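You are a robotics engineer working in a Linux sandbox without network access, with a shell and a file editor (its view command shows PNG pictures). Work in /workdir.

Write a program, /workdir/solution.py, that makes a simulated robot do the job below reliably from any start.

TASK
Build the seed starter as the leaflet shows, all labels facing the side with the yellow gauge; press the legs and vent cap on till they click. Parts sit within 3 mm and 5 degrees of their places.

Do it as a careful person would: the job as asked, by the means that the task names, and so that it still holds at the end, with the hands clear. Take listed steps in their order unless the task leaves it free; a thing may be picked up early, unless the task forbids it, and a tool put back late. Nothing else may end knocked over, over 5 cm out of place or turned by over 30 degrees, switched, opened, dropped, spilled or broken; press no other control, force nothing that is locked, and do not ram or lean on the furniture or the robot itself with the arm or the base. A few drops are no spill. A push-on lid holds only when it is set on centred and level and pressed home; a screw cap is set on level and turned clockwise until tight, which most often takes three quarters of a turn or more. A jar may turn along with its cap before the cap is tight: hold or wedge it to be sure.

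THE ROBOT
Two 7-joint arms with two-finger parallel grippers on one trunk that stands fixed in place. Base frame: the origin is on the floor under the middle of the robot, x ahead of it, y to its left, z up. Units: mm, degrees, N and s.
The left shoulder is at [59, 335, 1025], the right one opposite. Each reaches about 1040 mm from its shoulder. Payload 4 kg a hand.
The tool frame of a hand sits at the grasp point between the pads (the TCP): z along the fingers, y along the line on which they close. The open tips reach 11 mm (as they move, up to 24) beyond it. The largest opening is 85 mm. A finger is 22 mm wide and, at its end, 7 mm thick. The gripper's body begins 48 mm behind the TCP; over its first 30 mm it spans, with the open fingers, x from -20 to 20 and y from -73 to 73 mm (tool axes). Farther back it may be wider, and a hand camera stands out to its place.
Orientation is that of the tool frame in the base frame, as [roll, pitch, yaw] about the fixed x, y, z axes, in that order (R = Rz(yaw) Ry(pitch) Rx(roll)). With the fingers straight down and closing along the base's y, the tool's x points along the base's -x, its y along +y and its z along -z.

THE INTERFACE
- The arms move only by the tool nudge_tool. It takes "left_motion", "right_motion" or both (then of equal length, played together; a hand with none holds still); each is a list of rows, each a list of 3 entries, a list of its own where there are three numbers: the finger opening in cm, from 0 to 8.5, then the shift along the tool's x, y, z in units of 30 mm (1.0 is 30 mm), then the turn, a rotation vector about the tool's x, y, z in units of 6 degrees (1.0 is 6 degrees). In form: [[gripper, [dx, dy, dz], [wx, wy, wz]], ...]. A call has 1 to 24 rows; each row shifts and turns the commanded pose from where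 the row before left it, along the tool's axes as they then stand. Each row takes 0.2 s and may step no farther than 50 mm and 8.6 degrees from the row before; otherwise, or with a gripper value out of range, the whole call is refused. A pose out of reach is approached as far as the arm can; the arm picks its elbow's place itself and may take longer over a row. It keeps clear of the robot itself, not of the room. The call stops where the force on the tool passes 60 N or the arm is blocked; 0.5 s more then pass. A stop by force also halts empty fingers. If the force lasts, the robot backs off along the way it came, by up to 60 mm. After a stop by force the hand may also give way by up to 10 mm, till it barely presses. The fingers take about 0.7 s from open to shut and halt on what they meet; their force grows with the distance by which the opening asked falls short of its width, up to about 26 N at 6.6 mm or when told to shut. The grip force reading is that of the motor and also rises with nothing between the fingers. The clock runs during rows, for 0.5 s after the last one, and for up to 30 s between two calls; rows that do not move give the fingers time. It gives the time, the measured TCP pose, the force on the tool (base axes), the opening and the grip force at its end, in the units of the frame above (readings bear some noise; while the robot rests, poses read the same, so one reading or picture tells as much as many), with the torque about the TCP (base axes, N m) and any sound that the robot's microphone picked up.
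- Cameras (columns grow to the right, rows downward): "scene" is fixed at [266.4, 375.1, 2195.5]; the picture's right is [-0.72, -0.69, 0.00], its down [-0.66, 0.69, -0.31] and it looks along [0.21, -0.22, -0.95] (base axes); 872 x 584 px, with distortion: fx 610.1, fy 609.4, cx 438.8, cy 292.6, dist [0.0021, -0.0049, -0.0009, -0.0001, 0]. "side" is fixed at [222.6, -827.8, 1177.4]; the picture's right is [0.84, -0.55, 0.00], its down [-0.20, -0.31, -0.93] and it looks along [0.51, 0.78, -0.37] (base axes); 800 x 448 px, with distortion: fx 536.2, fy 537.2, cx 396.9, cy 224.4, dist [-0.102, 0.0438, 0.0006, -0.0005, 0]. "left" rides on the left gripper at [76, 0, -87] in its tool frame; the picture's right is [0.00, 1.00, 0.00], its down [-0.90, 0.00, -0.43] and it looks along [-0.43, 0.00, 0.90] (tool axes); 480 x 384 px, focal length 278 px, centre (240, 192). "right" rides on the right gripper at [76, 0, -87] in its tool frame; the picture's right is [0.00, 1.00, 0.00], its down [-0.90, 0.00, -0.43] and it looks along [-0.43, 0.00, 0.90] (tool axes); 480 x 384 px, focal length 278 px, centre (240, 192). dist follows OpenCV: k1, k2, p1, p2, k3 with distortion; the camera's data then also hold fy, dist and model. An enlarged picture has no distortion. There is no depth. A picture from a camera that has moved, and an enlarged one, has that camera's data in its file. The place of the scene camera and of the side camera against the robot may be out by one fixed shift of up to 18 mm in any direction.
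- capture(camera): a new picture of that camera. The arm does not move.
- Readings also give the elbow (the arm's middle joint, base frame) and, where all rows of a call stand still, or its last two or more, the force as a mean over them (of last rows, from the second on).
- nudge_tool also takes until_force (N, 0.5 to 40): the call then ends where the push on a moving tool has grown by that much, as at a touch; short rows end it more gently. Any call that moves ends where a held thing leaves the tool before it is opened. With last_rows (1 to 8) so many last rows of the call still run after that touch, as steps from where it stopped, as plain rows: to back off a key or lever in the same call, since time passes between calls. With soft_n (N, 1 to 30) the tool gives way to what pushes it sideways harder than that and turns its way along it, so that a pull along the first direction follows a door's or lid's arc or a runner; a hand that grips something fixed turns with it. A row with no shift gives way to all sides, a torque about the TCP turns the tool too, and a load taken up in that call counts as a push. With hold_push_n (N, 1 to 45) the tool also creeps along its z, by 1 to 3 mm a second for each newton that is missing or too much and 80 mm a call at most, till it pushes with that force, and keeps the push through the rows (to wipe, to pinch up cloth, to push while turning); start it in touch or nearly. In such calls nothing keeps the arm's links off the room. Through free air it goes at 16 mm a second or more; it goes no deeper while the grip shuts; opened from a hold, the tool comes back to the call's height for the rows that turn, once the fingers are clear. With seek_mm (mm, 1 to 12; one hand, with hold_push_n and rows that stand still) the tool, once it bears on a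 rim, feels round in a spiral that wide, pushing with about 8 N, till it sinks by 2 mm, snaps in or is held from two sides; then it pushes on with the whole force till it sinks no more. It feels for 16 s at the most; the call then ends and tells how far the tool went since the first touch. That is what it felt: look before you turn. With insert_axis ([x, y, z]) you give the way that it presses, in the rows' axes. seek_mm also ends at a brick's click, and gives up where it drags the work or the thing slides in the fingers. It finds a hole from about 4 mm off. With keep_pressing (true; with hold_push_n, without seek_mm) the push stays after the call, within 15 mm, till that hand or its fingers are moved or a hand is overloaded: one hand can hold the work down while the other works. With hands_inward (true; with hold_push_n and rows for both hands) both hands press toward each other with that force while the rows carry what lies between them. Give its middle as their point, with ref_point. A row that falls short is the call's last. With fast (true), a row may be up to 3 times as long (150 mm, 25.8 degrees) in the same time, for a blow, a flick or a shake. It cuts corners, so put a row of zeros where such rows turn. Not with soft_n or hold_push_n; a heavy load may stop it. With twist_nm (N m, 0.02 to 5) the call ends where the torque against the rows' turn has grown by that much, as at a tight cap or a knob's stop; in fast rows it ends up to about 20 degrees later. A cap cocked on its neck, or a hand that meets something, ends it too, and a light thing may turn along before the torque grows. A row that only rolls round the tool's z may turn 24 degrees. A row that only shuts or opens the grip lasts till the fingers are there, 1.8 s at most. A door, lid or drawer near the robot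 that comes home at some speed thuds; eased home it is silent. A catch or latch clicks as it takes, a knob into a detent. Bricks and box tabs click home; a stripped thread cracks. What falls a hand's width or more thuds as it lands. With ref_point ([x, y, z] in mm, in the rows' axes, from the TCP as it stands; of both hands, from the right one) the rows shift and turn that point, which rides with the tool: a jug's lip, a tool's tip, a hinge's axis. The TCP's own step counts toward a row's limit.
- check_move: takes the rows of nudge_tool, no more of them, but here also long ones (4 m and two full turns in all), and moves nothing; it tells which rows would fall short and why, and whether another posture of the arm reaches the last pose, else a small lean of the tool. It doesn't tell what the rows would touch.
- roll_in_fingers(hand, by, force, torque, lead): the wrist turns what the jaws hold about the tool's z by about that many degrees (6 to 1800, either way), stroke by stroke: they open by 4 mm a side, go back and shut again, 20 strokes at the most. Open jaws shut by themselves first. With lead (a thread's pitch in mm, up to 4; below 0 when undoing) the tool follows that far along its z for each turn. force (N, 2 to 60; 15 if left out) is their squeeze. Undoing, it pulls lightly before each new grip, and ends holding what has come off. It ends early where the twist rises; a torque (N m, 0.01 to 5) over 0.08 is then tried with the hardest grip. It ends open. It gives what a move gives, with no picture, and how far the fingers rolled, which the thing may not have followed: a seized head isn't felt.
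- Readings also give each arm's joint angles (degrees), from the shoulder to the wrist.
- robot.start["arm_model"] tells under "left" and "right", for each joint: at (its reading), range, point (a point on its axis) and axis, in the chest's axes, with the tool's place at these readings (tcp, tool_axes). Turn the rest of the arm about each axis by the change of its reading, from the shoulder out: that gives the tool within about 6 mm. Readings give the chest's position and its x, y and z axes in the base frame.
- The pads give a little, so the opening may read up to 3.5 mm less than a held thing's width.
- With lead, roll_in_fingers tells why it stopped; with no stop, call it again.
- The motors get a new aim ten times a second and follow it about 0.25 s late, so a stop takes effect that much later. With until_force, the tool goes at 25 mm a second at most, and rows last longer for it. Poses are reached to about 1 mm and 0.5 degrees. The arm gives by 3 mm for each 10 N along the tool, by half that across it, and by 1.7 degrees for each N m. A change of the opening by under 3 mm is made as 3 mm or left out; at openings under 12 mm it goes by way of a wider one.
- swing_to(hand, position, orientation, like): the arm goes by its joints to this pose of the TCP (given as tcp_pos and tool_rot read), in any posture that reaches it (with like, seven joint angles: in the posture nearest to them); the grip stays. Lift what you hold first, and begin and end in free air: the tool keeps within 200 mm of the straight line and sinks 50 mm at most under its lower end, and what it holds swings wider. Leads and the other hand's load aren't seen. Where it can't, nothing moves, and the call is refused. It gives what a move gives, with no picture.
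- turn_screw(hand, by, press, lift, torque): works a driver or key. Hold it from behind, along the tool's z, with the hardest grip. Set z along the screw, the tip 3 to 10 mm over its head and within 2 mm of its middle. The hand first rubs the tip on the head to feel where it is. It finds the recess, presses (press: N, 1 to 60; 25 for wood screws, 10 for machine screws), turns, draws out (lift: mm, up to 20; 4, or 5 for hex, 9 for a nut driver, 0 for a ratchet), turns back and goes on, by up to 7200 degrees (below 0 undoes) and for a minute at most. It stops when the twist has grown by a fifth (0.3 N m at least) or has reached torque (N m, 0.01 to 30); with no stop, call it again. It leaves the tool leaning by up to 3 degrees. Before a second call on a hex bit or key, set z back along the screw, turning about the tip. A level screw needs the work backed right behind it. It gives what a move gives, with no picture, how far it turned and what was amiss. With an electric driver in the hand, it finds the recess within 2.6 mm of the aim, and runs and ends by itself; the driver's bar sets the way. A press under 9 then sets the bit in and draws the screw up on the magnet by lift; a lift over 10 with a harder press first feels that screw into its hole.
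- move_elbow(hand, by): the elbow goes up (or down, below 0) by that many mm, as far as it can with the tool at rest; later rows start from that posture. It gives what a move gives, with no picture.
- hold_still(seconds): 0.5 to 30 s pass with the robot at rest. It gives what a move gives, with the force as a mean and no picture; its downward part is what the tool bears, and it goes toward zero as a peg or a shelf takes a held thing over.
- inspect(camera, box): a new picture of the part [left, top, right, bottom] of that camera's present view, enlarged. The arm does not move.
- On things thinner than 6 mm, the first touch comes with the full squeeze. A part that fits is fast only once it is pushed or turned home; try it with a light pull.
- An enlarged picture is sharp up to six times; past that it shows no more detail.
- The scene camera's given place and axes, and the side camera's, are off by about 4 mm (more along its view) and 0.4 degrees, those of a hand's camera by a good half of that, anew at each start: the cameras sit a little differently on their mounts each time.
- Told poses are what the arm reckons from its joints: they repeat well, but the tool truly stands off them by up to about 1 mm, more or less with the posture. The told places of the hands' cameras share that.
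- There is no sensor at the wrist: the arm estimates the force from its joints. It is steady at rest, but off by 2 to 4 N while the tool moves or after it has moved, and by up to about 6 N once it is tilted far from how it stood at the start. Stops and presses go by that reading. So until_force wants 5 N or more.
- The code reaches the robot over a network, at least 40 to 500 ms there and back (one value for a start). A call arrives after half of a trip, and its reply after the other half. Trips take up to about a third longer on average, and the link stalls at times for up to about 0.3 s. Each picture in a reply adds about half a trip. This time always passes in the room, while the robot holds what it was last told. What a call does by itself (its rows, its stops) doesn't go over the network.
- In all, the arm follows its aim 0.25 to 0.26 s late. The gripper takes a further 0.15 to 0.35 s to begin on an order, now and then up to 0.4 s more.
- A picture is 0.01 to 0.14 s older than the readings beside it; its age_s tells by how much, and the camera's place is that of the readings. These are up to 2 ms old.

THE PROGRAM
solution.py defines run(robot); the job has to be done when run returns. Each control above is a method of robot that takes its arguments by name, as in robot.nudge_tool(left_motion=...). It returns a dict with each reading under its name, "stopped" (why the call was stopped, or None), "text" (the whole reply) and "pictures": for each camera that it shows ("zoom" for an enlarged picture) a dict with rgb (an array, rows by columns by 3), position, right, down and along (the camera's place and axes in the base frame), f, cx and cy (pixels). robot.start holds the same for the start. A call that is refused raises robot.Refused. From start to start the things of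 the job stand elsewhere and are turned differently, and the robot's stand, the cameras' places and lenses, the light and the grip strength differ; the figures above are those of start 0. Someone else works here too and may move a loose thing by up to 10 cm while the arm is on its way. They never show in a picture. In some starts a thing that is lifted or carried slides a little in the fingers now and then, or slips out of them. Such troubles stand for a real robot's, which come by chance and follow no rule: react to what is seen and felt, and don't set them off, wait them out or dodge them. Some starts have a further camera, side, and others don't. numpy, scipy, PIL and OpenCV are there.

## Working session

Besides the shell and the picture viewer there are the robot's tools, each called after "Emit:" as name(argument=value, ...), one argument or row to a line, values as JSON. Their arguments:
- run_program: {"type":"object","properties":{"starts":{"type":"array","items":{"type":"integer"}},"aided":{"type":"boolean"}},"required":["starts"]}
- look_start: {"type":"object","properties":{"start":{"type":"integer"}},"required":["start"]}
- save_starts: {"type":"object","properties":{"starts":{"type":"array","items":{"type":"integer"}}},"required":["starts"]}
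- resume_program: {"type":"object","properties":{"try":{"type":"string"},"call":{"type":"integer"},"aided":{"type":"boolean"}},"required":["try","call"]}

Start 0 reads:
time_s: 0.0
left_tcp_pos: [518.3, 163.2, 985.2]
left_tool_rot: [-180.0, 0.0, -180.0]
left_ft_force: [0.0, 0.0, 0.0]
left_wrist_torque: [0.0, 0.0, 0.0]
left_grip_width: 85.3
left_grip_force: 0.1
left_joint angles: [-7.3, 34.6, -46.8, 81.3, 25.4, 74.9, 139.1]
left_elbow: [292.1, 366.9, 1374.2]
right_tcp_pos: [457.0, -294.1, 1033.2]
right_tool_rot: [180.0, -0.1, 179.8]
right_ft_force: [0.0, 0.0, 0.0]
right_wrist_torque: [0.0, 0.0, 0.0]
right_grip_width: 85.3
right_grip_force: 0.1
right_joint angles: [-44.2, 38.1, -86.0, 91.8, 38.0, 86.2, 136.0]
right_elbow: [235.1, -514.9, 1360.0]
chest position: [-0.0, 0.1, 1024.9]
chest axes: [[1.0, -0.0002, 0.0], [0.0002, 1.0, 0.0], [0.0, 0.0, 1.0]]
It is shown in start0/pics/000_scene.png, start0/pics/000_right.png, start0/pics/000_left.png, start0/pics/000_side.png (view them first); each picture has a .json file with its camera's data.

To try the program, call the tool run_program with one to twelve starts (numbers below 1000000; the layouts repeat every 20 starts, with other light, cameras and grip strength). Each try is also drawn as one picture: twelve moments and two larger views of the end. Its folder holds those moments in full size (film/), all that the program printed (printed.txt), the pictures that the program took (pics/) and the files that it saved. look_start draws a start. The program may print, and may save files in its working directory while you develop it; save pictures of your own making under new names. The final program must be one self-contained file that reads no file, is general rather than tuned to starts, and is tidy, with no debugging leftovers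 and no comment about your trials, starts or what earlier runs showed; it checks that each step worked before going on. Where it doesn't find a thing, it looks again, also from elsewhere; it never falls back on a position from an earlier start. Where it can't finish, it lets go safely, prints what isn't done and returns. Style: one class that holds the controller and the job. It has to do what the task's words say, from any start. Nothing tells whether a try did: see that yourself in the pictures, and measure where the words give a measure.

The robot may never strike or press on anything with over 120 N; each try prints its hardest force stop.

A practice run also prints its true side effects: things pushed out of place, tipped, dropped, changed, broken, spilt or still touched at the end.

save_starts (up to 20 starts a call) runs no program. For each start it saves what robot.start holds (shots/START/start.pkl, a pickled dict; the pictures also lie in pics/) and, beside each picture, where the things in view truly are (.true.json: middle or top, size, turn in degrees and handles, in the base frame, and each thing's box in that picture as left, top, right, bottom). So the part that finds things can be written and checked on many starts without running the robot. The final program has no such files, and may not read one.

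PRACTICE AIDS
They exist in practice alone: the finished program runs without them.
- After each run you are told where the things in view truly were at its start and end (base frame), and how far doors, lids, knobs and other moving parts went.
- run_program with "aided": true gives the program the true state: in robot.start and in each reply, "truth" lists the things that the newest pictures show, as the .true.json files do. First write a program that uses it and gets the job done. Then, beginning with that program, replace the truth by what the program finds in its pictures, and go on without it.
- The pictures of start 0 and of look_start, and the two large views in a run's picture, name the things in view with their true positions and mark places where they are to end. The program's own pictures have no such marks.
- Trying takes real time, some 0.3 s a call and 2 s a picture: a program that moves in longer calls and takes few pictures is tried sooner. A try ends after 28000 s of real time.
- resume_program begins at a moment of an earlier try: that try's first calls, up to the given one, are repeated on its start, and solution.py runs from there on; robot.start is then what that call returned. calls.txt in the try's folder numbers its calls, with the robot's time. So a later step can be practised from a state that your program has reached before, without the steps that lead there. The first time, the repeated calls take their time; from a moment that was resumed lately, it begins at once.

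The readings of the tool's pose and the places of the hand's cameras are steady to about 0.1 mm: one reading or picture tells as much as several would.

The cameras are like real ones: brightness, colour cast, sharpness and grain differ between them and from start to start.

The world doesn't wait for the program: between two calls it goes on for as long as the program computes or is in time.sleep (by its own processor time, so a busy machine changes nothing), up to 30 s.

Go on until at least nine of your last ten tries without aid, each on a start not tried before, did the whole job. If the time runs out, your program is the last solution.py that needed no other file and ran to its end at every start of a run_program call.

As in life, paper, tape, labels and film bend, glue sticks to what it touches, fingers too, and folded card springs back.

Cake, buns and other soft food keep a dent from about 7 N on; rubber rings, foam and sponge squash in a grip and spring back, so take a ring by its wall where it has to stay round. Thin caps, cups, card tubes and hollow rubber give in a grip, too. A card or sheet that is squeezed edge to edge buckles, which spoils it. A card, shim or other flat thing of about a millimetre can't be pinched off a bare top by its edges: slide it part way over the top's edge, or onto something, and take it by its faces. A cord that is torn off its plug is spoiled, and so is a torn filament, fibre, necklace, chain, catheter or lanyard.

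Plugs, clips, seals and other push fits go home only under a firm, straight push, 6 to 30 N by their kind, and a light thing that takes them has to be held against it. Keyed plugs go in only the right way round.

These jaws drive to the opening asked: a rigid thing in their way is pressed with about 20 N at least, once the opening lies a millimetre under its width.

```bash
cd /workdir; ls -laR . | head -50; cat start0/pics/*.json; python3 -c "import cv2, numpy, scipy; print(cv2.__version__, numpy.__version__, scipy.__version__)"; nproc; free -g
```

```text
.:
total 16
drwxr-xr-x  4 agent agent 4096 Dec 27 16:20 .
drwxr-xr-x 22 root  root  4096 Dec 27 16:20 ..
drwxr-xr-x  2 agent agent 4096 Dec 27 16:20 pics
drwxr-xr-x  3 agent agent 4096 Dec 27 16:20 start0

./pics:
total 8
drwxr-xr-x 2 agent agent 4096 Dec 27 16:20 .
drwxr-xr-x 4 agent agent 4096 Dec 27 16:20 ..

./start0:
total 12
drwxr-xr-x 3 agent agent 4096 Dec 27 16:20 .
drwxr-xr-x 4 agent agent 4096 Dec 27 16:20 ..
drwxr-xr-x 2 agent agent 4096 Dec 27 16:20 pics

./start0/pics:
total 2048
drwxr-xr-x 2 agent agent   4096 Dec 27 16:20 .
drwxr-xr-x 3 agent agent   4096 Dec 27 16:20 ..
-rw-r--r-- 1 agent agent    194 Jan  1  1970 000_left.json
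-rw-r--r-- 1 agent agent 261492 Jan  1  1970 000_left.png
-rw-r--r-- 1 agent agent    194 Jan  1  1970 000_right.json
-rw-r--r-- 1 agent agent 338553 Jan  1  1970 000_right.png
-rw-r--r-- 1 agent agent    274 Jan  1  1970 000_scene.json
-rw-r--r-- 1 agent agent 816439 Jan  1  1970 000_scene.png
-rw-r--r-- 1 agent agent    274 Jan  1  1970 000_side.json
-rw-r--r-- 1 agent agent 649813 Jan  1  1970 000_side.png
{"position": [441.6, 163.5, 1072.9], "right": [0.0015, 1.0, -0.0004], "down": [0.9027, -0.0011, 0.4302], "along": [0.4302, -0.001, -0.9027], "f": 277.6, "cx": 240.0, "cy": 192.0, "age_s": 0.014}{"position": [381.2, -294.3, 1119.9], "right": [0.005, 1.0, 0.0007], "down": [0.9032, -0.0048, 0.4291], "along": [0.4291, -0.0015, -0.9032], "f": 277.6, "cx": 240.0, "cy": 192.0, "age_s": 0.018}{"position": [266.4, 375.1, 2195.5], "right": [-0.7228, -0.691, 0.0], "down": [-0.657, 0.6873, -0.3097], "along": [0.214, -0.2239, -0.9508], "f": 610.1, "cx": 438.8, "cy": 292.6, "fy": 609.4, "dist": [0.0021, -0.0049, -0.0009, -0.0001, 0], "model": "radial", "age_s": 0.086}{"position": [222.6, -827.8, 1177.4], "right": [0.8371, -0.547, 0.0], "down": [-0.2022, -0.3095, -0.9291], "along": [0.5082, 0.7778, -0.3697], "f": 536.2, "cx": 396.9, "cy": 224.4, "fy": 537.2, "dist": [-0.102, 0.0438, 0.0006, -0.0005, 0], "model": "radial", "age_s": 0.058}4.12.0 2.3.5 1.16.1
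2
               total        used        free      shared  buff/cache   available
Mem:               3           0           3           0           0           3
Swap:              0           0           0
```

View /workdir/start0/pics/000_scene.png

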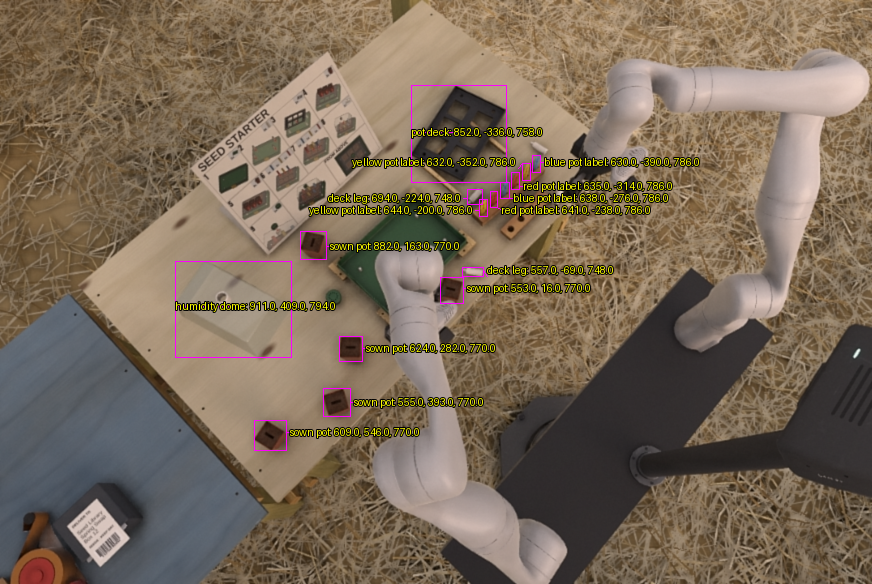

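View /workdir/start0/pics/000_side.png

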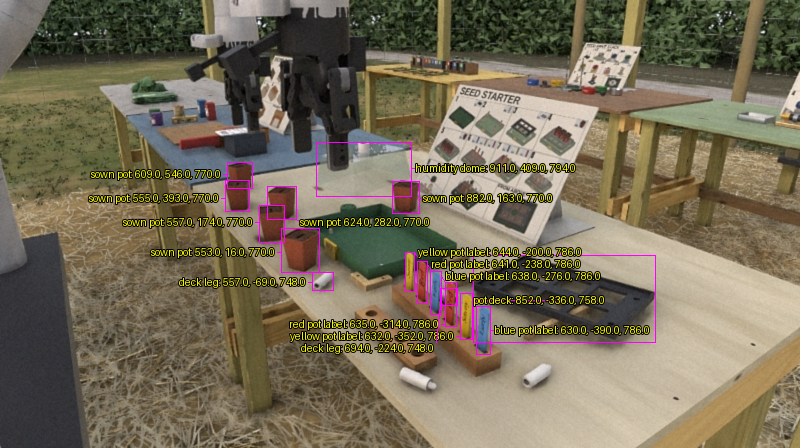

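View /workdir/start0/pics/000_left.png

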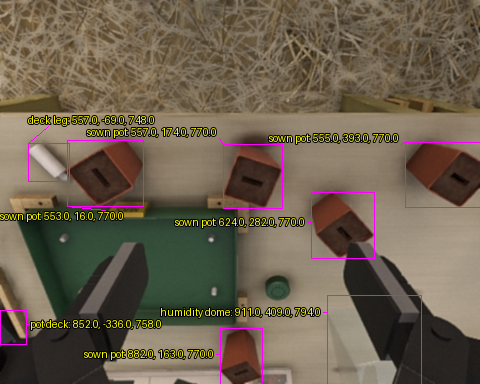

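View /workdir/start0/pics/000_right.png

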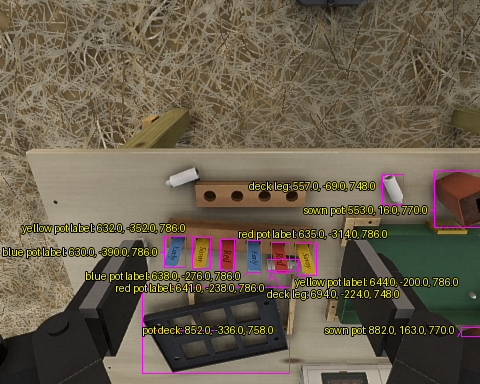

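Emit:
save_starts(
  starts=[0,1,2,3,4,5,6,7,8,9,10,11,12,13,14,15,16,17,18,19],
)

```text
shots/0: start.pkl, pics/000_scene.true.json, pics/000_right.true.json, pics/000_left.true.json, pics/000_side.true.json
shots/1: start.pkl, pics/000_scene.true.json, pics/000_right.true.json, pics/000_left.true.json, pics/000_side.true.json
shots/2: start.pkl, pics/000_scene.true.json, pics/000_right.true.json, pics/000_left.true.json, pics/000_side.true.json
shots/3: start.pkl, pics/000_scene.true.json, pics/000_right.true.json, pics/000_left.true.json, pics/000_side.true.json
shots/4: start.pkl, pics/000_scene.true.json, pics/000_right.true.json, pics/000_left.true.json, pics/000_side.true.json
shots/5: start.pkl, pics/000_scene.true.json, pics/000_right.true.json, pics/000_left.true.json, pics/000_side.true.json
shots/6: start.pkl, pics/000_scene.true.json, pics/000_right.true.json, pics/000_left.true.json, pics/000_side.true.json
shots/7: start.pkl, pics/000_scene.true.json, pics/000_right.true.json, pics/000_left.true.json, pics/000_side.true.json
shots/8: start.pkl, pics/000_scene.true.json, pics/000_right.true.json, pics/000_left.true.json, pics/000_side.true.json
shots/9: start.pkl, pics/000_scene.true.json, pics/000_right.true.json, pics/000_left.true.json, pics/000_side.true.json
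shots/10: start.pkl, pics/000_scene.true.json, pics/000_right.true.json, pics/000_left.true.json, pics/000_side.true.json
shots/11: start.pkl, pics/000_scene.true.json, pics/000_right.true.json, pics/000_left.true.json, pics/000_side.true.json
shots/12: start.pkl, pics/000_scene.true.json, pics/000_right.true.json, pics/000_left.true.json, pics/000_side.true.json
shots/13: start.pkl, pics/000_scene.true.json, pics/000_right.true.json, pics/000_left.true.json, pics/000_side.true.json
shots/14: start.pkl, pics/000_scene.true.json, pics/000_right.true.json, pics/000_left.true.json, pics/000_side.true.json
shots/15: start.pkl, pics/000_scene.true.json, pics/000_right.true.json, pics/000_left.true.json, pics/000_side.true.json
shots/16: start.pkl, pics/000_scene.true.json, pics/000_right.true.json, pics/000_left.true.json, pics/000_side.true.json
shots/17: start.pkl, pics/000_scene.true.json, pics/000_right.true.json, pics/000_left.true.json, pics/000_side.true.json
shots/18: start.pkl, pics/000_scene.true.json, pics/000_right.true.json, pics/000_left.true.json, pics/000_side.true.json
shots/19: start.pkl, pics/000_scene.true.json, pics/000_right.true.json, pics/000_left.true.json, pics/000_side.true.json
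```

```bash
cd /workdir; ls shots/0/pics shots/1/pics; for c in scene right left side; do echo $c; cat shots/0/pics/000_$c.true.json; echo; done; python3 -c "
import pickle
s=pickle.load(open('shots/0/start.pkl','rb'))
for k,v in s.items():
    if k=='pictures':
        for c,p in v.items(): print(c,{a:(b.shape if a=='rgb' else b) for a,b in p.items()})
    else: print(k,repr(v))
"
```

```text
shots/0/pics:
000_left.json
000_left.png
000_left.true.json
000_right.json
000_right.png
000_right.true.json
000_scene.json
000_scene.png
000_scene.true.json
000_side.json
000_side.png
000_side.true.json

shots/1/pics:
000_left.json
000_left.png
000_left.true.json
000_right.json
000_right.png
000_right.true.json
000_scene.json
000_scene.png
000_scene.true.json
000_side.json
000_side.png
000_side.true.json
scene
{"time_s": 0.0, "things": [{"name": "pot deck", "centre": [852.0, -336.0, 758.0], "size": [241.0, 159.0, 13.0], "yaw": -76.0, "tilt": 3, "foot_top_z": [746.0, 771.0], "box": [411, 85, 506, 182]}, {"name": "sown pot", "centre": [555.0, 393.0, 770.0], "size": [50.0, 50.0, 61.0], "yaw": -118.0, "tilt": 0, "foot_top_z": [740.0, 801.0], "box": [323, 388, 350, 416]}, {"name": "sown pot", "centre": [624.0, 282.0, 770.0], "size": [50.0, 50.0, 61.0], "yaw": -137.0, "tilt": 0, "foot_top_z": [740.0, 801.0], "box": [339, 336, 362, 361]}, {"name": "sown pot", "centre": [557.0, 174.0, 770.0], "size": [50.0, 50.0, 61.0], "yaw": 71.0, "tilt": 0, "foot_top_z": [740.0, 801.0]}, {"name": "sown pot", "centre": [609.0, 546.0, 770.0], "size": [50.0, 50.0, 61.0], "yaw": 13.0, "tilt": 0, "foot_top_z": [740.0, 801.0], "box": [254, 420, 286, 450]}, {"name": "sown pot", "centre": [882.0, 163.0, 770.0], "size": [50.0, 50.0, 61.0], "yaw": -60.0, "tilt": 0, "foot_top_z": [740.0, 801.0], "box": [300, 231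, 326, 259]}, {"name": "sown pot", "centre": [553.0, 16.0, 770.0], "size": [50.0, 50.0, 61.0], "yaw": -151.0, "tilt": 0, "foot_top_z": [740.0, 801.0], "box": [440, 277, 463, 303]}, {"name": "red pot label", "centre": [635.0, -314.0, 786.0], "size": [18.0, 2.0, 80.0], "yaw": -94.0, "tilt": 2, "foot_top_z": [746.0, 826.0], "box": [511, 172, 519, 189]}, {"name": "yellow pot label", "centre": [644.0, -200.0, 786.0], "size": [18.0, 2.0, 80.0], "yaw": -94.0, "tilt": 2, "foot_top_z": [746.0, 826.0], "box": [479, 199, 487, 216]}, {"name": "blue pot label", "centre": [638.0, -276.0, 786.0], "size": [18.0, 2.0, 80.0], "yaw": -94.0, "tilt": 2, "foot_top_z": [746.0, 826.0], "box": [500, 182, 509, 198]}, {"name": "red pot label", "centre": [641.0, -238.0, 786.0], "size": [18.0, 2.0, 80.0], "yaw": -94.0, "tilt": 2, "foot_top_z": [746.0, 826.0], "box": [490, 191, 497, 207]}, {"name": "yellow pot label", "centre": [632.0, -352.0, 786.0], "size": [18.0, 2.0, 80.0], "yaw": -94.0, "tilt": 2, "foot_top_z": [746.0, 826.0], "box": [522, 163, 530, 180]}, {"name": "blue pot label", "centre": [630.0, -390.0, 786.0], "size": [18.0, 2.0, 80.0], "yaw": -94.0, "tilt": 2, "foot_top_z": [746.0, 826.0], "box": [532, 155, 540, 172]}, {"name": "humidity dome", "centre": [911.0, 409.0, 794.0], "size": [232.0, 150.0, 109.0], "yaw": 16.0, "tilt": 0, "foot_top_z": [740.0, 849.0], "box": [175, 261, 291, 357]}, {"name": "deck leg", "centre": [694.0, -224.0, 748.0], "size": [16.0, 16.0, 50.0], "yaw": 94.0, "tilt": 90, "foot_top_z": [740.0, 756.0], "box": [467, 189, 482, 204]}, {"name": "deck leg", "centre": [557.0, -69.0, 748.0], "size": [16.0, 16.0, 50.0], "yaw": 34.0, "tilt": 90, "foot_top_z": [740.0, 756.0], "box": [462, 267, 483, 276]}]}
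right
{"time_s": 0.0, "things": [{"name": "pot deck", "centre": [852.0, -336.0, 758.0], "size": [241.0, 159.0, 13.0], "yaw": -76.0, "tilt": 3, "foot_top_z": [746.0, 771.0], "box": [142, 287, 289, 373]}, {"name": "sown pot", "centre": [555.0, 393.0, 770.0], "size": [50.0, 50.0, 61.0], "yaw": -118.0, "tilt": 0, "foot_top_z": [740.0, 801.0]}, {"name": "sown pot", "centre": [624.0, 282.0, 770.0], "size": [50.0, 50.0, 61.0], "yaw": -137.0, "tilt": 0, "foot_top_z": [740.0, 801.0]}, {"name": "sown pot", "centre": [557.0, 174.0, 770.0], "size": [50.0, 50.0, 61.0], "yaw": 71.0, "tilt": 0, "foot_top_z": [740.0, 801.0]}, {"name": "sown pot", "centre": [609.0, 546.0, 770.0], "size": [50.0, 50.0, 61.0], "yaw": 13.0, "tilt": 0, "foot_top_z": [740.0, 801.0]}, {"name": "sown pot", "centre": [882.0, 163.0, 770.0], "size": [50.0, 50.0, 61.0], "yaw": -60.0, "tilt": 0, "foot_top_z": [740.0, 801.0], "box": [461, 327, 480, 336]}, {"name": "sown pot", "centre": [553.0, 16.0, 770.0], "size": [50.0, 50.0, 61.0], "yaw": -151.0, "tilt": 0, "foot_top_z": [740.0, 801.0], "box": [434, 171, 480, 227]}, {"name": "red pot label", "centre": [635.0, -314.0, 786.0], "size": [18.0, 2.0, 80.0], "yaw": -94.0, "tilt": 2, "foot_top_z": [746.0, 826.0], "box": [220, 239, 234, 270]}, {"name": "yellow pot label", "centre": [644.0, -200.0, 786.0], "size": [18.0, 2.0, 80.0], "yaw": -94.0, "tilt": 2, "foot_top_z": [746.0, 826.0], "box": [295, 243, 316, 275]}, {"name": "blue pot label", "centre": [638.0, -276.0, 786.0], "size": [18.0, 2.0, 80.0], "yaw": -94.0, "tilt": 2, "foot_top_z": [746.0, 826.0], "box": [247, 240, 261, 272]}, {"name": "red pot label", "centre": [641.0, -238.0, 786.0], "size": [18.0, 2.0, 80.0], "yaw": -94.0, "tilt": 2, "foot_top_z": [746.0, 826.0], "box": [271, 242, 289, 273]}, {"name": "yellow pot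 label", "centre": [632.0, -352.0, 786.0], "size": [18.0, 2.0, 80.0], "yaw": -94.0, "tilt": 2, "foot_top_z": [746.0, 826.0], "box": [192, 237, 210, 268]}, {"name": "blue pot label", "centre": [630.0, -390.0, 786.0], "size": [18.0, 2.0, 80.0], "yaw": -94.0, "tilt": 2, "foot_top_z": [746.0, 826.0], "box": [164, 236, 185, 267]}, {"name": "humidity dome", "centre": [911.0, 409.0, 794.0], "size": [232.0, 150.0, 109.0], "yaw": 16.0, "tilt": 0, "foot_top_z": [740.0, 849.0]}, {"name": "deck leg", "centre": [694.0, -224.0, 748.0], "size": [16.0, 16.0, 50.0], "yaw": 94.0, "tilt": 90, "foot_top_z": [740.0, 756.0], "box": [267, 259, 298, 270]}, {"name": "deck leg", "centre": [557.0, -69.0, 748.0], "size": [16.0, 16.0, 50.0], "yaw": 34.0, "tilt": 90, "foot_top_z": [740.0, 756.0], "box": [382, 174, 403, 204]}]}
left
{"time_s": 0.0, "things": [{"name": "pot deck", "centre": [852.0, -336.0, 758.0], "size": [241.0, 159.0, 13.0], "yaw": -76.0, "tilt": 3, "foot_top_z": [746.0, 771.0], "box": [0, 310, 26, 344]}, {"name": "sown pot", "centre": [555.0, 393.0, 770.0], "size": [50.0, 50.0, 61.0], "yaw": -118.0, "tilt": 0, "foot_top_z": [740.0, 801.0], "box": [405, 142, 480, 207]}, {"name": "sown pot", "centre": [624.0, 282.0, 770.0], "size": [50.0, 50.0, 61.0], "yaw": -137.0, "tilt": 0, "foot_top_z": [740.0, 801.0], "box": [311, 192, 374, 258]}, {"name": "sown pot", "centre": [557.0, 174.0, 770.0], "size": [50.0, 50.0, 61.0], "yaw": 71.0, "tilt": 0, "foot_top_z": [740.0, 801.0], "box": [223, 144, 282, 208]}, {"name": "sown pot", "centre": [609.0, 546.0, 770.0], "size": [50.0, 50.0, 61.0], "yaw": 13.0, "tilt": 0, "foot_top_z": [740.0, 801.0]}, {"name": "sown pot", "centre": [882.0, 163.0, 770.0], "size": [50.0, 50.0, 61.0], "yaw": -60.0, "tilt": 0, "foot_top_z": [740.0, 801.0], "box": [220, 328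, 262, 384]}, {"name": "sown pot", "centre": [553.0, 16.0, 770.0], "size": [50.0, 50.0, 61.0], "yaw": -151.0, "tilt": 0, "foot_top_z": [740.0, 801.0], "box": [67, 140, 143, 206]}, {"name": "red pot label", "centre": [635.0, -314.0, 786.0], "size": [18.0, 2.0, 80.0], "yaw": -94.0, "tilt": 2, "foot_top_z": [746.0, 826.0]}, {"name": "yellow pot label", "centre": [644.0, -200.0, 786.0], "size": [18.0, 2.0, 80.0], "yaw": -94.0, "tilt": 2, "foot_top_z": [746.0, 826.0]}, {"name": "blue pot label", "centre": [638.0, -276.0, 786.0], "size": [18.0, 2.0, 80.0], "yaw": -94.0, "tilt": 2, "foot_top_z": [746.0, 826.0]}, {"name": "red pot label", "centre": [641.0, -238.0, 786.0], "size": [18.0, 2.0, 80.0], "yaw": -94.0, "tilt": 2, "foot_top_z": [746.0, 826.0]}, {"name": "yellow pot label", "centre": [632.0, -352.0, 786.0], "size": [18.0, 2.0, 80.0], "yaw": -94.0, "tilt": 2, "foot_top_z": [746.0, 826.0]}, {"name": "blue pot label", "centre": [630.0, -390.0, 786.0], "size": [18.0, 2.0, 80.0], "yaw": -94.0, "tilt": 2, "foot_top_z": [746.0, 826.0]}, {"name": "humidity dome", "centre": [911.0, 409.0, 794.0], "size": [232.0, 150.0, 109.0], "yaw": 16.0, "tilt": 0, "foot_top_z": [740.0, 849.0], "box": [327, 295, 421, 384]}, {"name": "deck leg", "centre": [694.0, -224.0, 748.0], "size": [16.0, 16.0, 50.0], "yaw": 94.0, "tilt": 90, "foot_top_z": [740.0, 756.0]}, {"name": "deck leg", "centre": [557.0, -69.0, 748.0], "size": [16.0, 16.0, 50.0], "yaw": 34.0, "tilt": 90, "foot_top_z": [740.0, 756.0], "box": [28, 143, 69, 181]}]}
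side
{"time_s": 0.0, "things": [{"name": "pot deck", "centre": [852.0, -336.0, 758.0], "size": [241.0, 159.0, 13.0], "yaw": -76.0, "tilt": 3, "foot_top_z": [746.0, 771.0], "box": [473, 255, 655, 342]}, {"name": "sown pot", "centre": [555.0, 393.0, 770.0], "size": [50.0, 50.0, 61.0], "yaw": -118.0, "tilt": 0, "foot_top_z": [740.0, 801.0], "box": [225, 180, 249, 211]}, {"name": "sown pot", "centre": [624.0, 282.0, 770.0], "size": [50.0, 50.0, 61.0], "yaw": -137.0, "tilt": 0, "foot_top_z": [740.0, 801.0], "box": [267, 186, 296, 219]}, {"name": "sown pot", "centre": [557.0, 174.0, 770.0], "size": [50.0, 50.0, 61.0], "yaw": 71.0, "tilt": 0, "foot_top_z": [740.0, 801.0], "box": [259, 205, 284, 242]}, {"name": "sown pot", "centre": [609.0, 546.0, 770.0], "size": [50.0, 50.0, 61.0], "yaw": 13.0, "tilt": 0, "foot_top_z": [740.0, 801.0], "box": [227, 162, 252, 188]}, {"name": "sown pot", "centre": [882.0, 163.0, 770.0], "size": [50.0, 50.0, 61.0], "yaw": -60.0, "tilt": 0, "foot_top_z": [740.0, 801.0], "box": [392, 181, 419, 213]}, {"name": "sown pot", "centre": [553.0, 16.0, 770.0], "size": [50.0, 50.0, 61.0], "yaw": -151.0, "tilt": 0, "foot_top_z": [740.0, 801.0], "box": [281, 228, 319, 272]}, {"name": "red pot label", "centre": [635.0, -314.0, 786.0], "size": [18.0, 2.0, 80.0], "yaw": -94.0, "tilt": 2, "foot_top_z": [746.0, 826.0], "box": [445, 282, 456, 326]}, {"name": "yellow pot label", "centre": [644.0, -200.0, 786.0], "size": [18.0, 2.0, 80.0], "yaw": -94.0, "tilt": 2, "foot_top_z": [746.0, 826.0], "box": [405, 252, 414, 291]}, {"name": "blue pot label", "centre": [638.0, -276.0, 786.0], "size": [18.0, 2.0, 80.0], "yaw": -94.0, "tilt": 2, "foot_top_z": [746.0, 826.0], "box": [430, 271, 441, 314]}, {"name": "red pot label", "centre": [641.0, -238.0, 786.0], "size": [18.0, 2.0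, 80.0], "yaw": -94.0, "tilt": 2, "foot_top_z": [746.0, 826.0], "box": [417, 261, 427, 303]}, {"name": "yellow pot label", "centre": [632.0, -352.0, 786.0], "size": [18.0, 2.0, 80.0], "yaw": -94.0, "tilt": 2, "foot_top_z": [746.0, 826.0], "box": [460, 293, 472, 339]}, {"name": "blue pot label", "centre": [630.0, -390.0, 786.0], "size": [18.0, 2.0, 80.0], "yaw": -94.0, "tilt": 2, "foot_top_z": [746.0, 826.0], "box": [476, 306, 490, 354]}, {"name": "humidity dome", "centre": [911.0, 409.0, 794.0], "size": [232.0, 150.0, 109.0], "yaw": 16.0, "tilt": 0, "foot_top_z": [740.0, 849.0], "box": [316, 142, 411, 196]}, {"name": "deck leg", "centre": [694.0, -224.0, 748.0], "size": [16.0, 16.0, 50.0], "yaw": 94.0, "tilt": 90, "foot_top_z": [740.0, 756.0], "box": [440, 288, 457, 305]}, {"name": "deck leg", "centre": [557.0, -69.0, 748.0], "size": [16.0, 16.0, 50.0], "yaw": 34.0, "tilt": 90, "foot_top_z": [740.0, 756.0], "box": [312, 272, 333, 290]}]}
stopped None
text 'time_s: 0.0\nleft_tcp_pos: [518.3, 163.2, 985.2]\nleft_tool_rot: [-180.0, 0.0, -180.0]\nleft_ft_force: [0.0, 0.0, 0.0]\nleft_wrist_torque: [0.0, 0.0, 0.0]\nleft_grip_width: 85.3\nleft_grip_force: 0.1\nleft_joint angles: [-7.3, 34.6, -46.8, 81.3, 25.4, 74.9, 139.1]\nleft_elbow: [292.1, 366.9, 1374.2]\nright_tcp_pos: [457.0, -294.1, 1033.2]\nright_tool_rot: [180.0, -0.1, 179.8]\nright_ft_force: [0.0, 0.0, 0.0]\nright_wrist_torque: [0.0, 0.0, 0.0]\nright_grip_width: 85.3\nright_grip_force: 0.1\nright_joint angles: [-44.2, 38.1, -86.0, 91.8, 38.0, 86.2, 136.0]\nright_elbow: [235.1, -514.9, 1360.0]\nchest position: [-0.0, 0.1, 1024.9]\nchest axes: [[1.0, -0.0002, 0.0], [0.0002, 1.0, 0.0], [0.0, 0.0, 1.0]]'
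time_s 0.0
left_tcp_pos [518.3, 163.2, 985.2]
left_tool_rot [-180.0, 0.0, -180.0]
left_ft_force [0.0, 0.0, 0.0]
left_wrist_torque [0.0, 0.0, 0.0]
left_grip_width 85.3
left_grip_force 0.1
left_joint angles [-7.3, 34.6, -46.8, 81.3, 25.4, 74.9, 139.1]
left_elbow [292.1, 366.9, 1374.2]
right_tcp_pos [457.0, -294.1, 1033.2]
right_tool_rot [180.0, -0.1, 179.8]
right_ft_force [0.0, 0.0, 0.0]
right_wrist_torque [0.0, 0.0, 0.0]
right_grip_width 85.3
right_grip_force 0.1
right_joint angles [-44.2, 38.1, -86.0, 91.8, 38.0, 86.2, 136.0]
right_elbow [235.1, -514.9, 1360.0]
chest position [-0.0, 0.1, 1024.9]
chest axes [[1.0, -0.0002, 0.0], [0.0002, 1.0, 0.0], [0.0, 0.0, 1.0]]
scene {'position': array([ 266.4,  375.1, 2195.5]), 'right': array([-0.7228, -0.691 ,  0.    ]), 'down': array([-0.657 ,  0.6873, -0.3097]), 'along': array([ 0.214 , -0.2239, -0.9508]), 'f': 610.1, 'cx': 438.8, 'cy': 292.6, 'fy': 609.4, 'dist': array([ 0.0021, -0.0049, -0.0009, -0.0001,  0.    ]), 'model': 'radial', 'age_s': 0.086, 'rgb': (584, 872, 3)}
right {'position': array([ 381.2, -294.3, 1119.9]), 'right': array([5.e-03, 1.e+00, 7.e-04]), 'down': array([ 0.9032, -0.0048,  0.4291]), 'along': array([ 0.4291, -0.0015, -0.9032]), 'f': 277.6, 'cx': 240.0, 'cy': 192.0, 'age_s': 0.018, 'rgb': (384, 480, 3)}
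left {'position': array([ 441.6,  163.5, 1072.9]), 'right': array([ 1.5e-03,  1.0e+00, -4.0e-04]), 'down': array([ 0.9027, -0.0011,  0.4302]), 'along': array([ 0.4302, -0.001 , -0.9027]), 'f': 277.6, 'cx': 240.0, 'cy': 192.0, 'age_s': 0.014, 'rgb': (384, 480, 3)}
side {'position': array([ 222.6, -827.8, 1177.4]), 'right': array([ 0.8371, -0.547 ,  0.    ]), 'down': array([-0.2022, -0.3095, -0.9291]), 'along': array([ 0.5082,  0.7778, -0.3697]), 'f': 536.2, 'cx': 396.9, 'cy': 224.4, 'fy': 537.2, 'dist': array([-0.102 ,  0.0438,  0.0006, -0.0005,  0.    ]), 'model': 'radial', 'age_s': 0.058, 'rgb': (448, 800, 3)}
arm_model {'left': {'at': [-7.34, 34.63, -46.81, 81.27, 25.37, 74.95, 139.12], 'range': [[-175.0, 175.0], [-126.0, 126.0], [-175.0, 175.0], [2.0, 145.0], [-175.0, 175.0], [-117.0, 117.0], [-175.0, 175.0]], 'point': [[60.0, 330.0, -128.4], [59.3, 335.3, 0.0], [177.1, 356.9, 173.1], [292.4, 367.4, 348.9], [441.2, 230.7, 297.4], [518.4, 163.5, 269.9], [518.3, 163.3, 102.5]], 'axis': [[0.0, 0.0, -1.0], [-0.1277, 0.9918, 0.0], [0.5636, 0.0726, 0.8229], [0.5076, 0.7554, -0.4143], [0.7296, -0.6327, -0.2595], [0.655, 0.7556, -0.0005], [-0.0002, -0.0005, -1.0]], 'slides': [False, False, False, False, False, False, False], 'tcp': [518.3, 163.2, -39.6], 'tool_axes': [[-1.0, 0.0007, 0.0002], [0.0007, 1.0, -0.0005], [-0.0002, -0.0005, -1.0]]}, 'right': {'at': [-44.16, 38.07, -86.02, 91.81, 38.0, 86.15, 135.96], 'range': [[-175.0, 175.0], [-126.0, 126.0], [-175.0, 175.0], [2.0, 145.0], [-175.0, 175.0], [-117.0, 117.0], [-175.0, 175.0]], 'point': [[60.0, -330.0, -128.4], [56.3, -333.9, 0.0], [144.9, -428.8, 165.6], [234.7, -515.4, 335.2], [381.4, -367.6, 325.0], [457.5, -294.2, 317.8], [457.2, -294.0, 150.4]], 'axis': [[0.0, 0.0, 1.0], [0.6966, 0.7174, 0.0], [-0.4424, 0.4295, -0.7873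], [-0.5151, 0.5969, 0.6151], [-0.7198, -0.6909, 0.0676], [-0.6924, 0.7215, 0.0011], [0.0012, -0.0004, 1.0]], 'slides': [False, False, False, False, False, False, False], 'tcp': [457.1, -294.0, 8.3], 'tool_axes': [[-1.0, 0.0038, 0.0012], [0.0038, 1.0, 0.0004], [-0.0012, 0.0004, -1.0]]}}
```

```bash
cd /workdir; python3 - <<'E'
import cv2, numpy as np, os
for k in range(0,20,4):
    ims=[cv2.imread(f'shots/{i}/pics/000_scene.png') for i in range(k,k+4)]
    print([im.shape for im in ims], [os.path.exists(f'shots/{i}/pics/000_side.png') for i in range(k,k+4)])
    H=max(i.shape[0] for i in ims); W=max(i.shape[1] for i in ims)
    o=np.zeros((2*H,2*W,3),np.uint8)
    for j,im in enumerate(ims): o[(j//2)*H:(j//2)*H+im.shape[0],(j%2)*W:(j%2)*W+im.shape[1]]=im
    cv2.imwrite(f'pics/m{k}.png',o)
E
for i in $(seq 0 19); do cat shots/$i/pics/000_scene.json; echo; done
```

```text
[(584, 872, 3), (584, 872, 3), (584, 872, 3), (584, 872, 3)] [True, True, True, True]
[(584, 872, 3), (584, 872, 3), (584, 872, 3), (584, 872, 3)] [True, True, True, True]
[(584, 872, 3), (584, 872, 3), (584, 872, 3), (584, 872, 3)] [True, True, True, True]
[(584, 872, 3), (584, 872, 3), (584, 872, 3), (584, 872, 3)] [True, True, True, True]
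[(584, 872, 3), (584, 872, 3), (584, 872, 3), (584, 872, 3)] [True, True, True, True]
{"position": [266.4, 375.1, 2195.5], "right": [-0.7228, -0.691, 0.0], "down": [-0.657, 0.6873, -0.3097], "along": [0.214, -0.2239, -0.9508], "f": 610.1, "cx": 438.8, "cy": 292.6, "fy": 609.4, "dist": [0.0021, -0.0049, -0.0009, -0.0001, 0], "model": "radial", "age_s": 0.086}
{"position": [407.8, -47.0, 1925.4], "right": [-0.2859, -0.9583, 0.0], "down": [-0.954, 0.2847, -0.0936], "along": [0.0897, -0.0268, -0.9956], "f": 546.1, "cx": 438.8, "cy": 292.6, "fy": 545.5, "dist": [0.0021, -0.0049, -0.0009, -0.0001, 0], "model": "radial", "age_s": 0.11}
{"position": [661.0, 434.5, 1836.2], "right": [-0.756, 0.6545, 0.0], "down": [0.6083, 0.7026, -0.3693], "along": [-0.2417, -0.2792, -0.9293], "f": 497.5, "cx": 438.8, "cy": 292.6, "fy": 497.0, "dist": [0.0021, -0.0049, -0.0009, -0.0001, 0], "model": "radial", "age_s": 0.1}
{"position": [160.7, 264.3, 2136.9], "right": [-0.4341, -0.9009, 0.0], "down": [-0.8329, 0.4013, -0.3811], "along": [0.3433, -0.1654, -0.9245], "f": 779.6, "cx": 438.8, "cy": 292.6, "fy": 778.7, "dist": [0.0021, -0.0049, -0.0009, -0.0001, 0], "model": "radial", "age_s": 0.112}
{"position": [312.4, 338.7, 1889.1], "right": [-0.8365, -0.5479, 0.0], "down": [-0.5334, 0.8145, -0.2283], "along": [0.1251, -0.191, -0.9736], "f": 478.9, "cx": 438.8, "cy": 292.6, "fy": 478.3, "dist": [0.0021, -0.0049, -0.0009, -0.0001, 0], "model": "radial", "age_s": 0.08}
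{"position": [222.9, 277.0, 1889.0], "right": [-0.6038, -0.7971, 0.0], "down": [-0.7477, 0.5664, -0.3465], "along": [0.2762, -0.2092, -0.938], "f": 568.3, "cx": 438.8, "cy": 292.6, "fy": 567.7, "dist": [0.0021, -0.0049, -0.0009, -0.0001, 0], "model": "radial", "age_s": 0.093}
{"position": [717.0, 374.1, 1884.5], "right": [-0.8206, 0.5715, 0.0], "down": [0.546, 0.784, -0.2954], "along": [-0.1688, -0.2424, -0.9554], "f": 510.6, "cx": 438.8, "cy": 292.6, "fy": 510.0, "dist": [0.0021, -0.0049, -0.0009, -0.0001, 0], "model": "radial", "age_s": 0.112}
{"position": [259.2, 497.8, 2194.3], "right": [-0.834, -0.5517, 0.0], "down": [-0.5204, 0.7866, -0.3323], "along": [0.1834, -0.2772, -0.9432], "f": 647.7, "cx": 438.8, "cy": 292.6, "fy": 646.9, "dist": [0.0021, -0.0049, -0.0009, -0.0001, 0], "model": "radial", "age_s": 0.045}
{"position": [274.5, 340.8, 1910.8], "right": [-0.8426, -0.5386, 0.0], "down": [-0.5118, 0.8007, -0.3113], "along": [0.1676, -0.2623, -0.9503], "f": 499.7, "cx": 438.8, "cy": 292.6, "fy": 499.2, "dist": [0.0021, -0.0049, -0.0009, -0.0001, 0], "model": "radial", "age_s": 0.025}
{"position": [700.8, 138.0, 1924.4], "right": [-0.335, 0.9422, 0.0], "down": [0.9216, 0.3277, -0.2078], "along": [-0.1958, -0.0696, -0.9782], "f": 515.7, "cx": 438.8, "cy": 292.6, "fy": 515.1, "dist": [0.0021, -0.0049, -0.0009, -0.0001, 0], "model": "radial", "age_s": 0.121}
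{"position": [268.7, 312.0, 1884.5], "right": [-0.844, -0.5363, 0.0], "down": [-0.511, 0.8043, -0.3034], "along": [0.1627, -0.2561, -0.9529], "f": 452.7, "cx": 438.8, "cy": 292.6, "fy": 452.2, "dist": [0.0021, -0.0049, -0.0009, -0.0001, 0], "model": "radial", "age_s": 0.091}
{"position": [721.1, -304.2, 1908.5], "right": [0.8094, 0.5873, 0.0], "down": [0.5614, -0.7737, -0.2936], "along": [-0.1724, 0.2377, -0.9559], "f": 428.5, "cx": 438.8, "cy": 292.6, "fy": 428.0, "dist": [0.0021, -0.0049, -0.0009, -0.0001, 0], "model": "radial", "age_s": 0.03}
{"position": [435.5, 166.2, 1857.0], "right": [-0.1934, -0.9811, 0.0], "down": [-0.9586, 0.189, -0.2131], "along": [0.2091, -0.0412, -0.977], "f": 636.6, "cx": 438.8, "cy": 292.6, "fy": 635.8, "dist": [0.0021, -0.0049, -0.0009, -0.0001, 0], "model": "radial", "age_s": 0.107}
{"position": [575.4, 345.2, 1939.1], "right": [-0.9697, -0.2444, 0.0], "down": [-0.2379, 0.9439, -0.229], "along": [0.056, -0.2221, -0.9734], "f": 479.1, "cx": 438.8, "cy": 292.6, "fy": 478.6, "dist": [0.0021, -0.0049, -0.0009, -0.0001, 0], "model": "radial", "age_s": 0.07}
{"position": [467.6, 90.2, 1904.6], "right": [-0.9032, -0.4291, 0.0], "down": [-0.4179, 0.8795, -0.2279], "along": [0.0978, -0.2059, -0.9737], "f": 476.5, "cx": 438.8, "cy": 292.6, "fy": 476.0, "dist": [0.0021, -0.0049, -0.0009, -0.0001, 0], "model": "radial", "age_s": 0.118}
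{"position": [500.8, 108.4, 1930.5], "right": [-0.1772, -0.9842, 0.0], "down": [-0.9708, 0.1748, -0.1642], "along": [0.1616, -0.0291, -0.9864], "f": 656.0, "cx": 438.8, "cy": 292.6, "fy": 655.3, "dist": [0.0021, -0.0049, -0.0009, -0.0001, 0], "model": "radial", "age_s": 0.075}
{"position": [548.1, -320.9, 1849.1], "right": [0.8294, -0.5586, 0.0], "down": [-0.5233, -0.7769, -0.3503], "along": [0.1957, 0.2905, -0.9366], "f": 559.0, "cx": 438.8, "cy": 292.6, "fy": 558.3, "dist": [0.0021, -0.0049, -0.0009, -0.0001, 0], "model": "radial", "age_s": 0.088}
{"position": [182.4, 178.5, 2189.8], "right": [-0.5526, -0.8334, 0.0], "down": [-0.8023, 0.532, -0.2707], "along": [0.2256, -0.1496, -0.9627], "f": 779.6, "cx": 438.8, "cy": 292.6, "fy": 778.7, "dist": [0.0021, -0.0049, -0.0009, -0.0001, 0], "model": "radial", "age_s": 0.129}
{"position": [450.9, 222.5, 1918.8], "right": [-0.9433, -0.332, 0.0], "down": [-0.3297, 0.937, -0.1155], "along": [0.0384, -0.109, -0.9933], "f": 450.5, "cx": 438.8, "cy": 292.6, "fy": 450.0, "dist": [0.0021, -0.0049, -0.0009, -0.0001, 0], "model": "radial", "age_s": 0.05}
{"position": [469.2, 40.0, 1895.9], "right": [0.2411, -0.9705, 0.0], "down": [-0.9587, -0.2382, -0.1557], "along": [0.1511, 0.0375, -0.9878], "f": 712.6, "cx": 438.8, "cy": 292.6, "fy": 711.7, "dist": [0.0021, -0.0049, -0.0009, -0.0001, 0], "model": "radial", "age_s": 0.05}
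```

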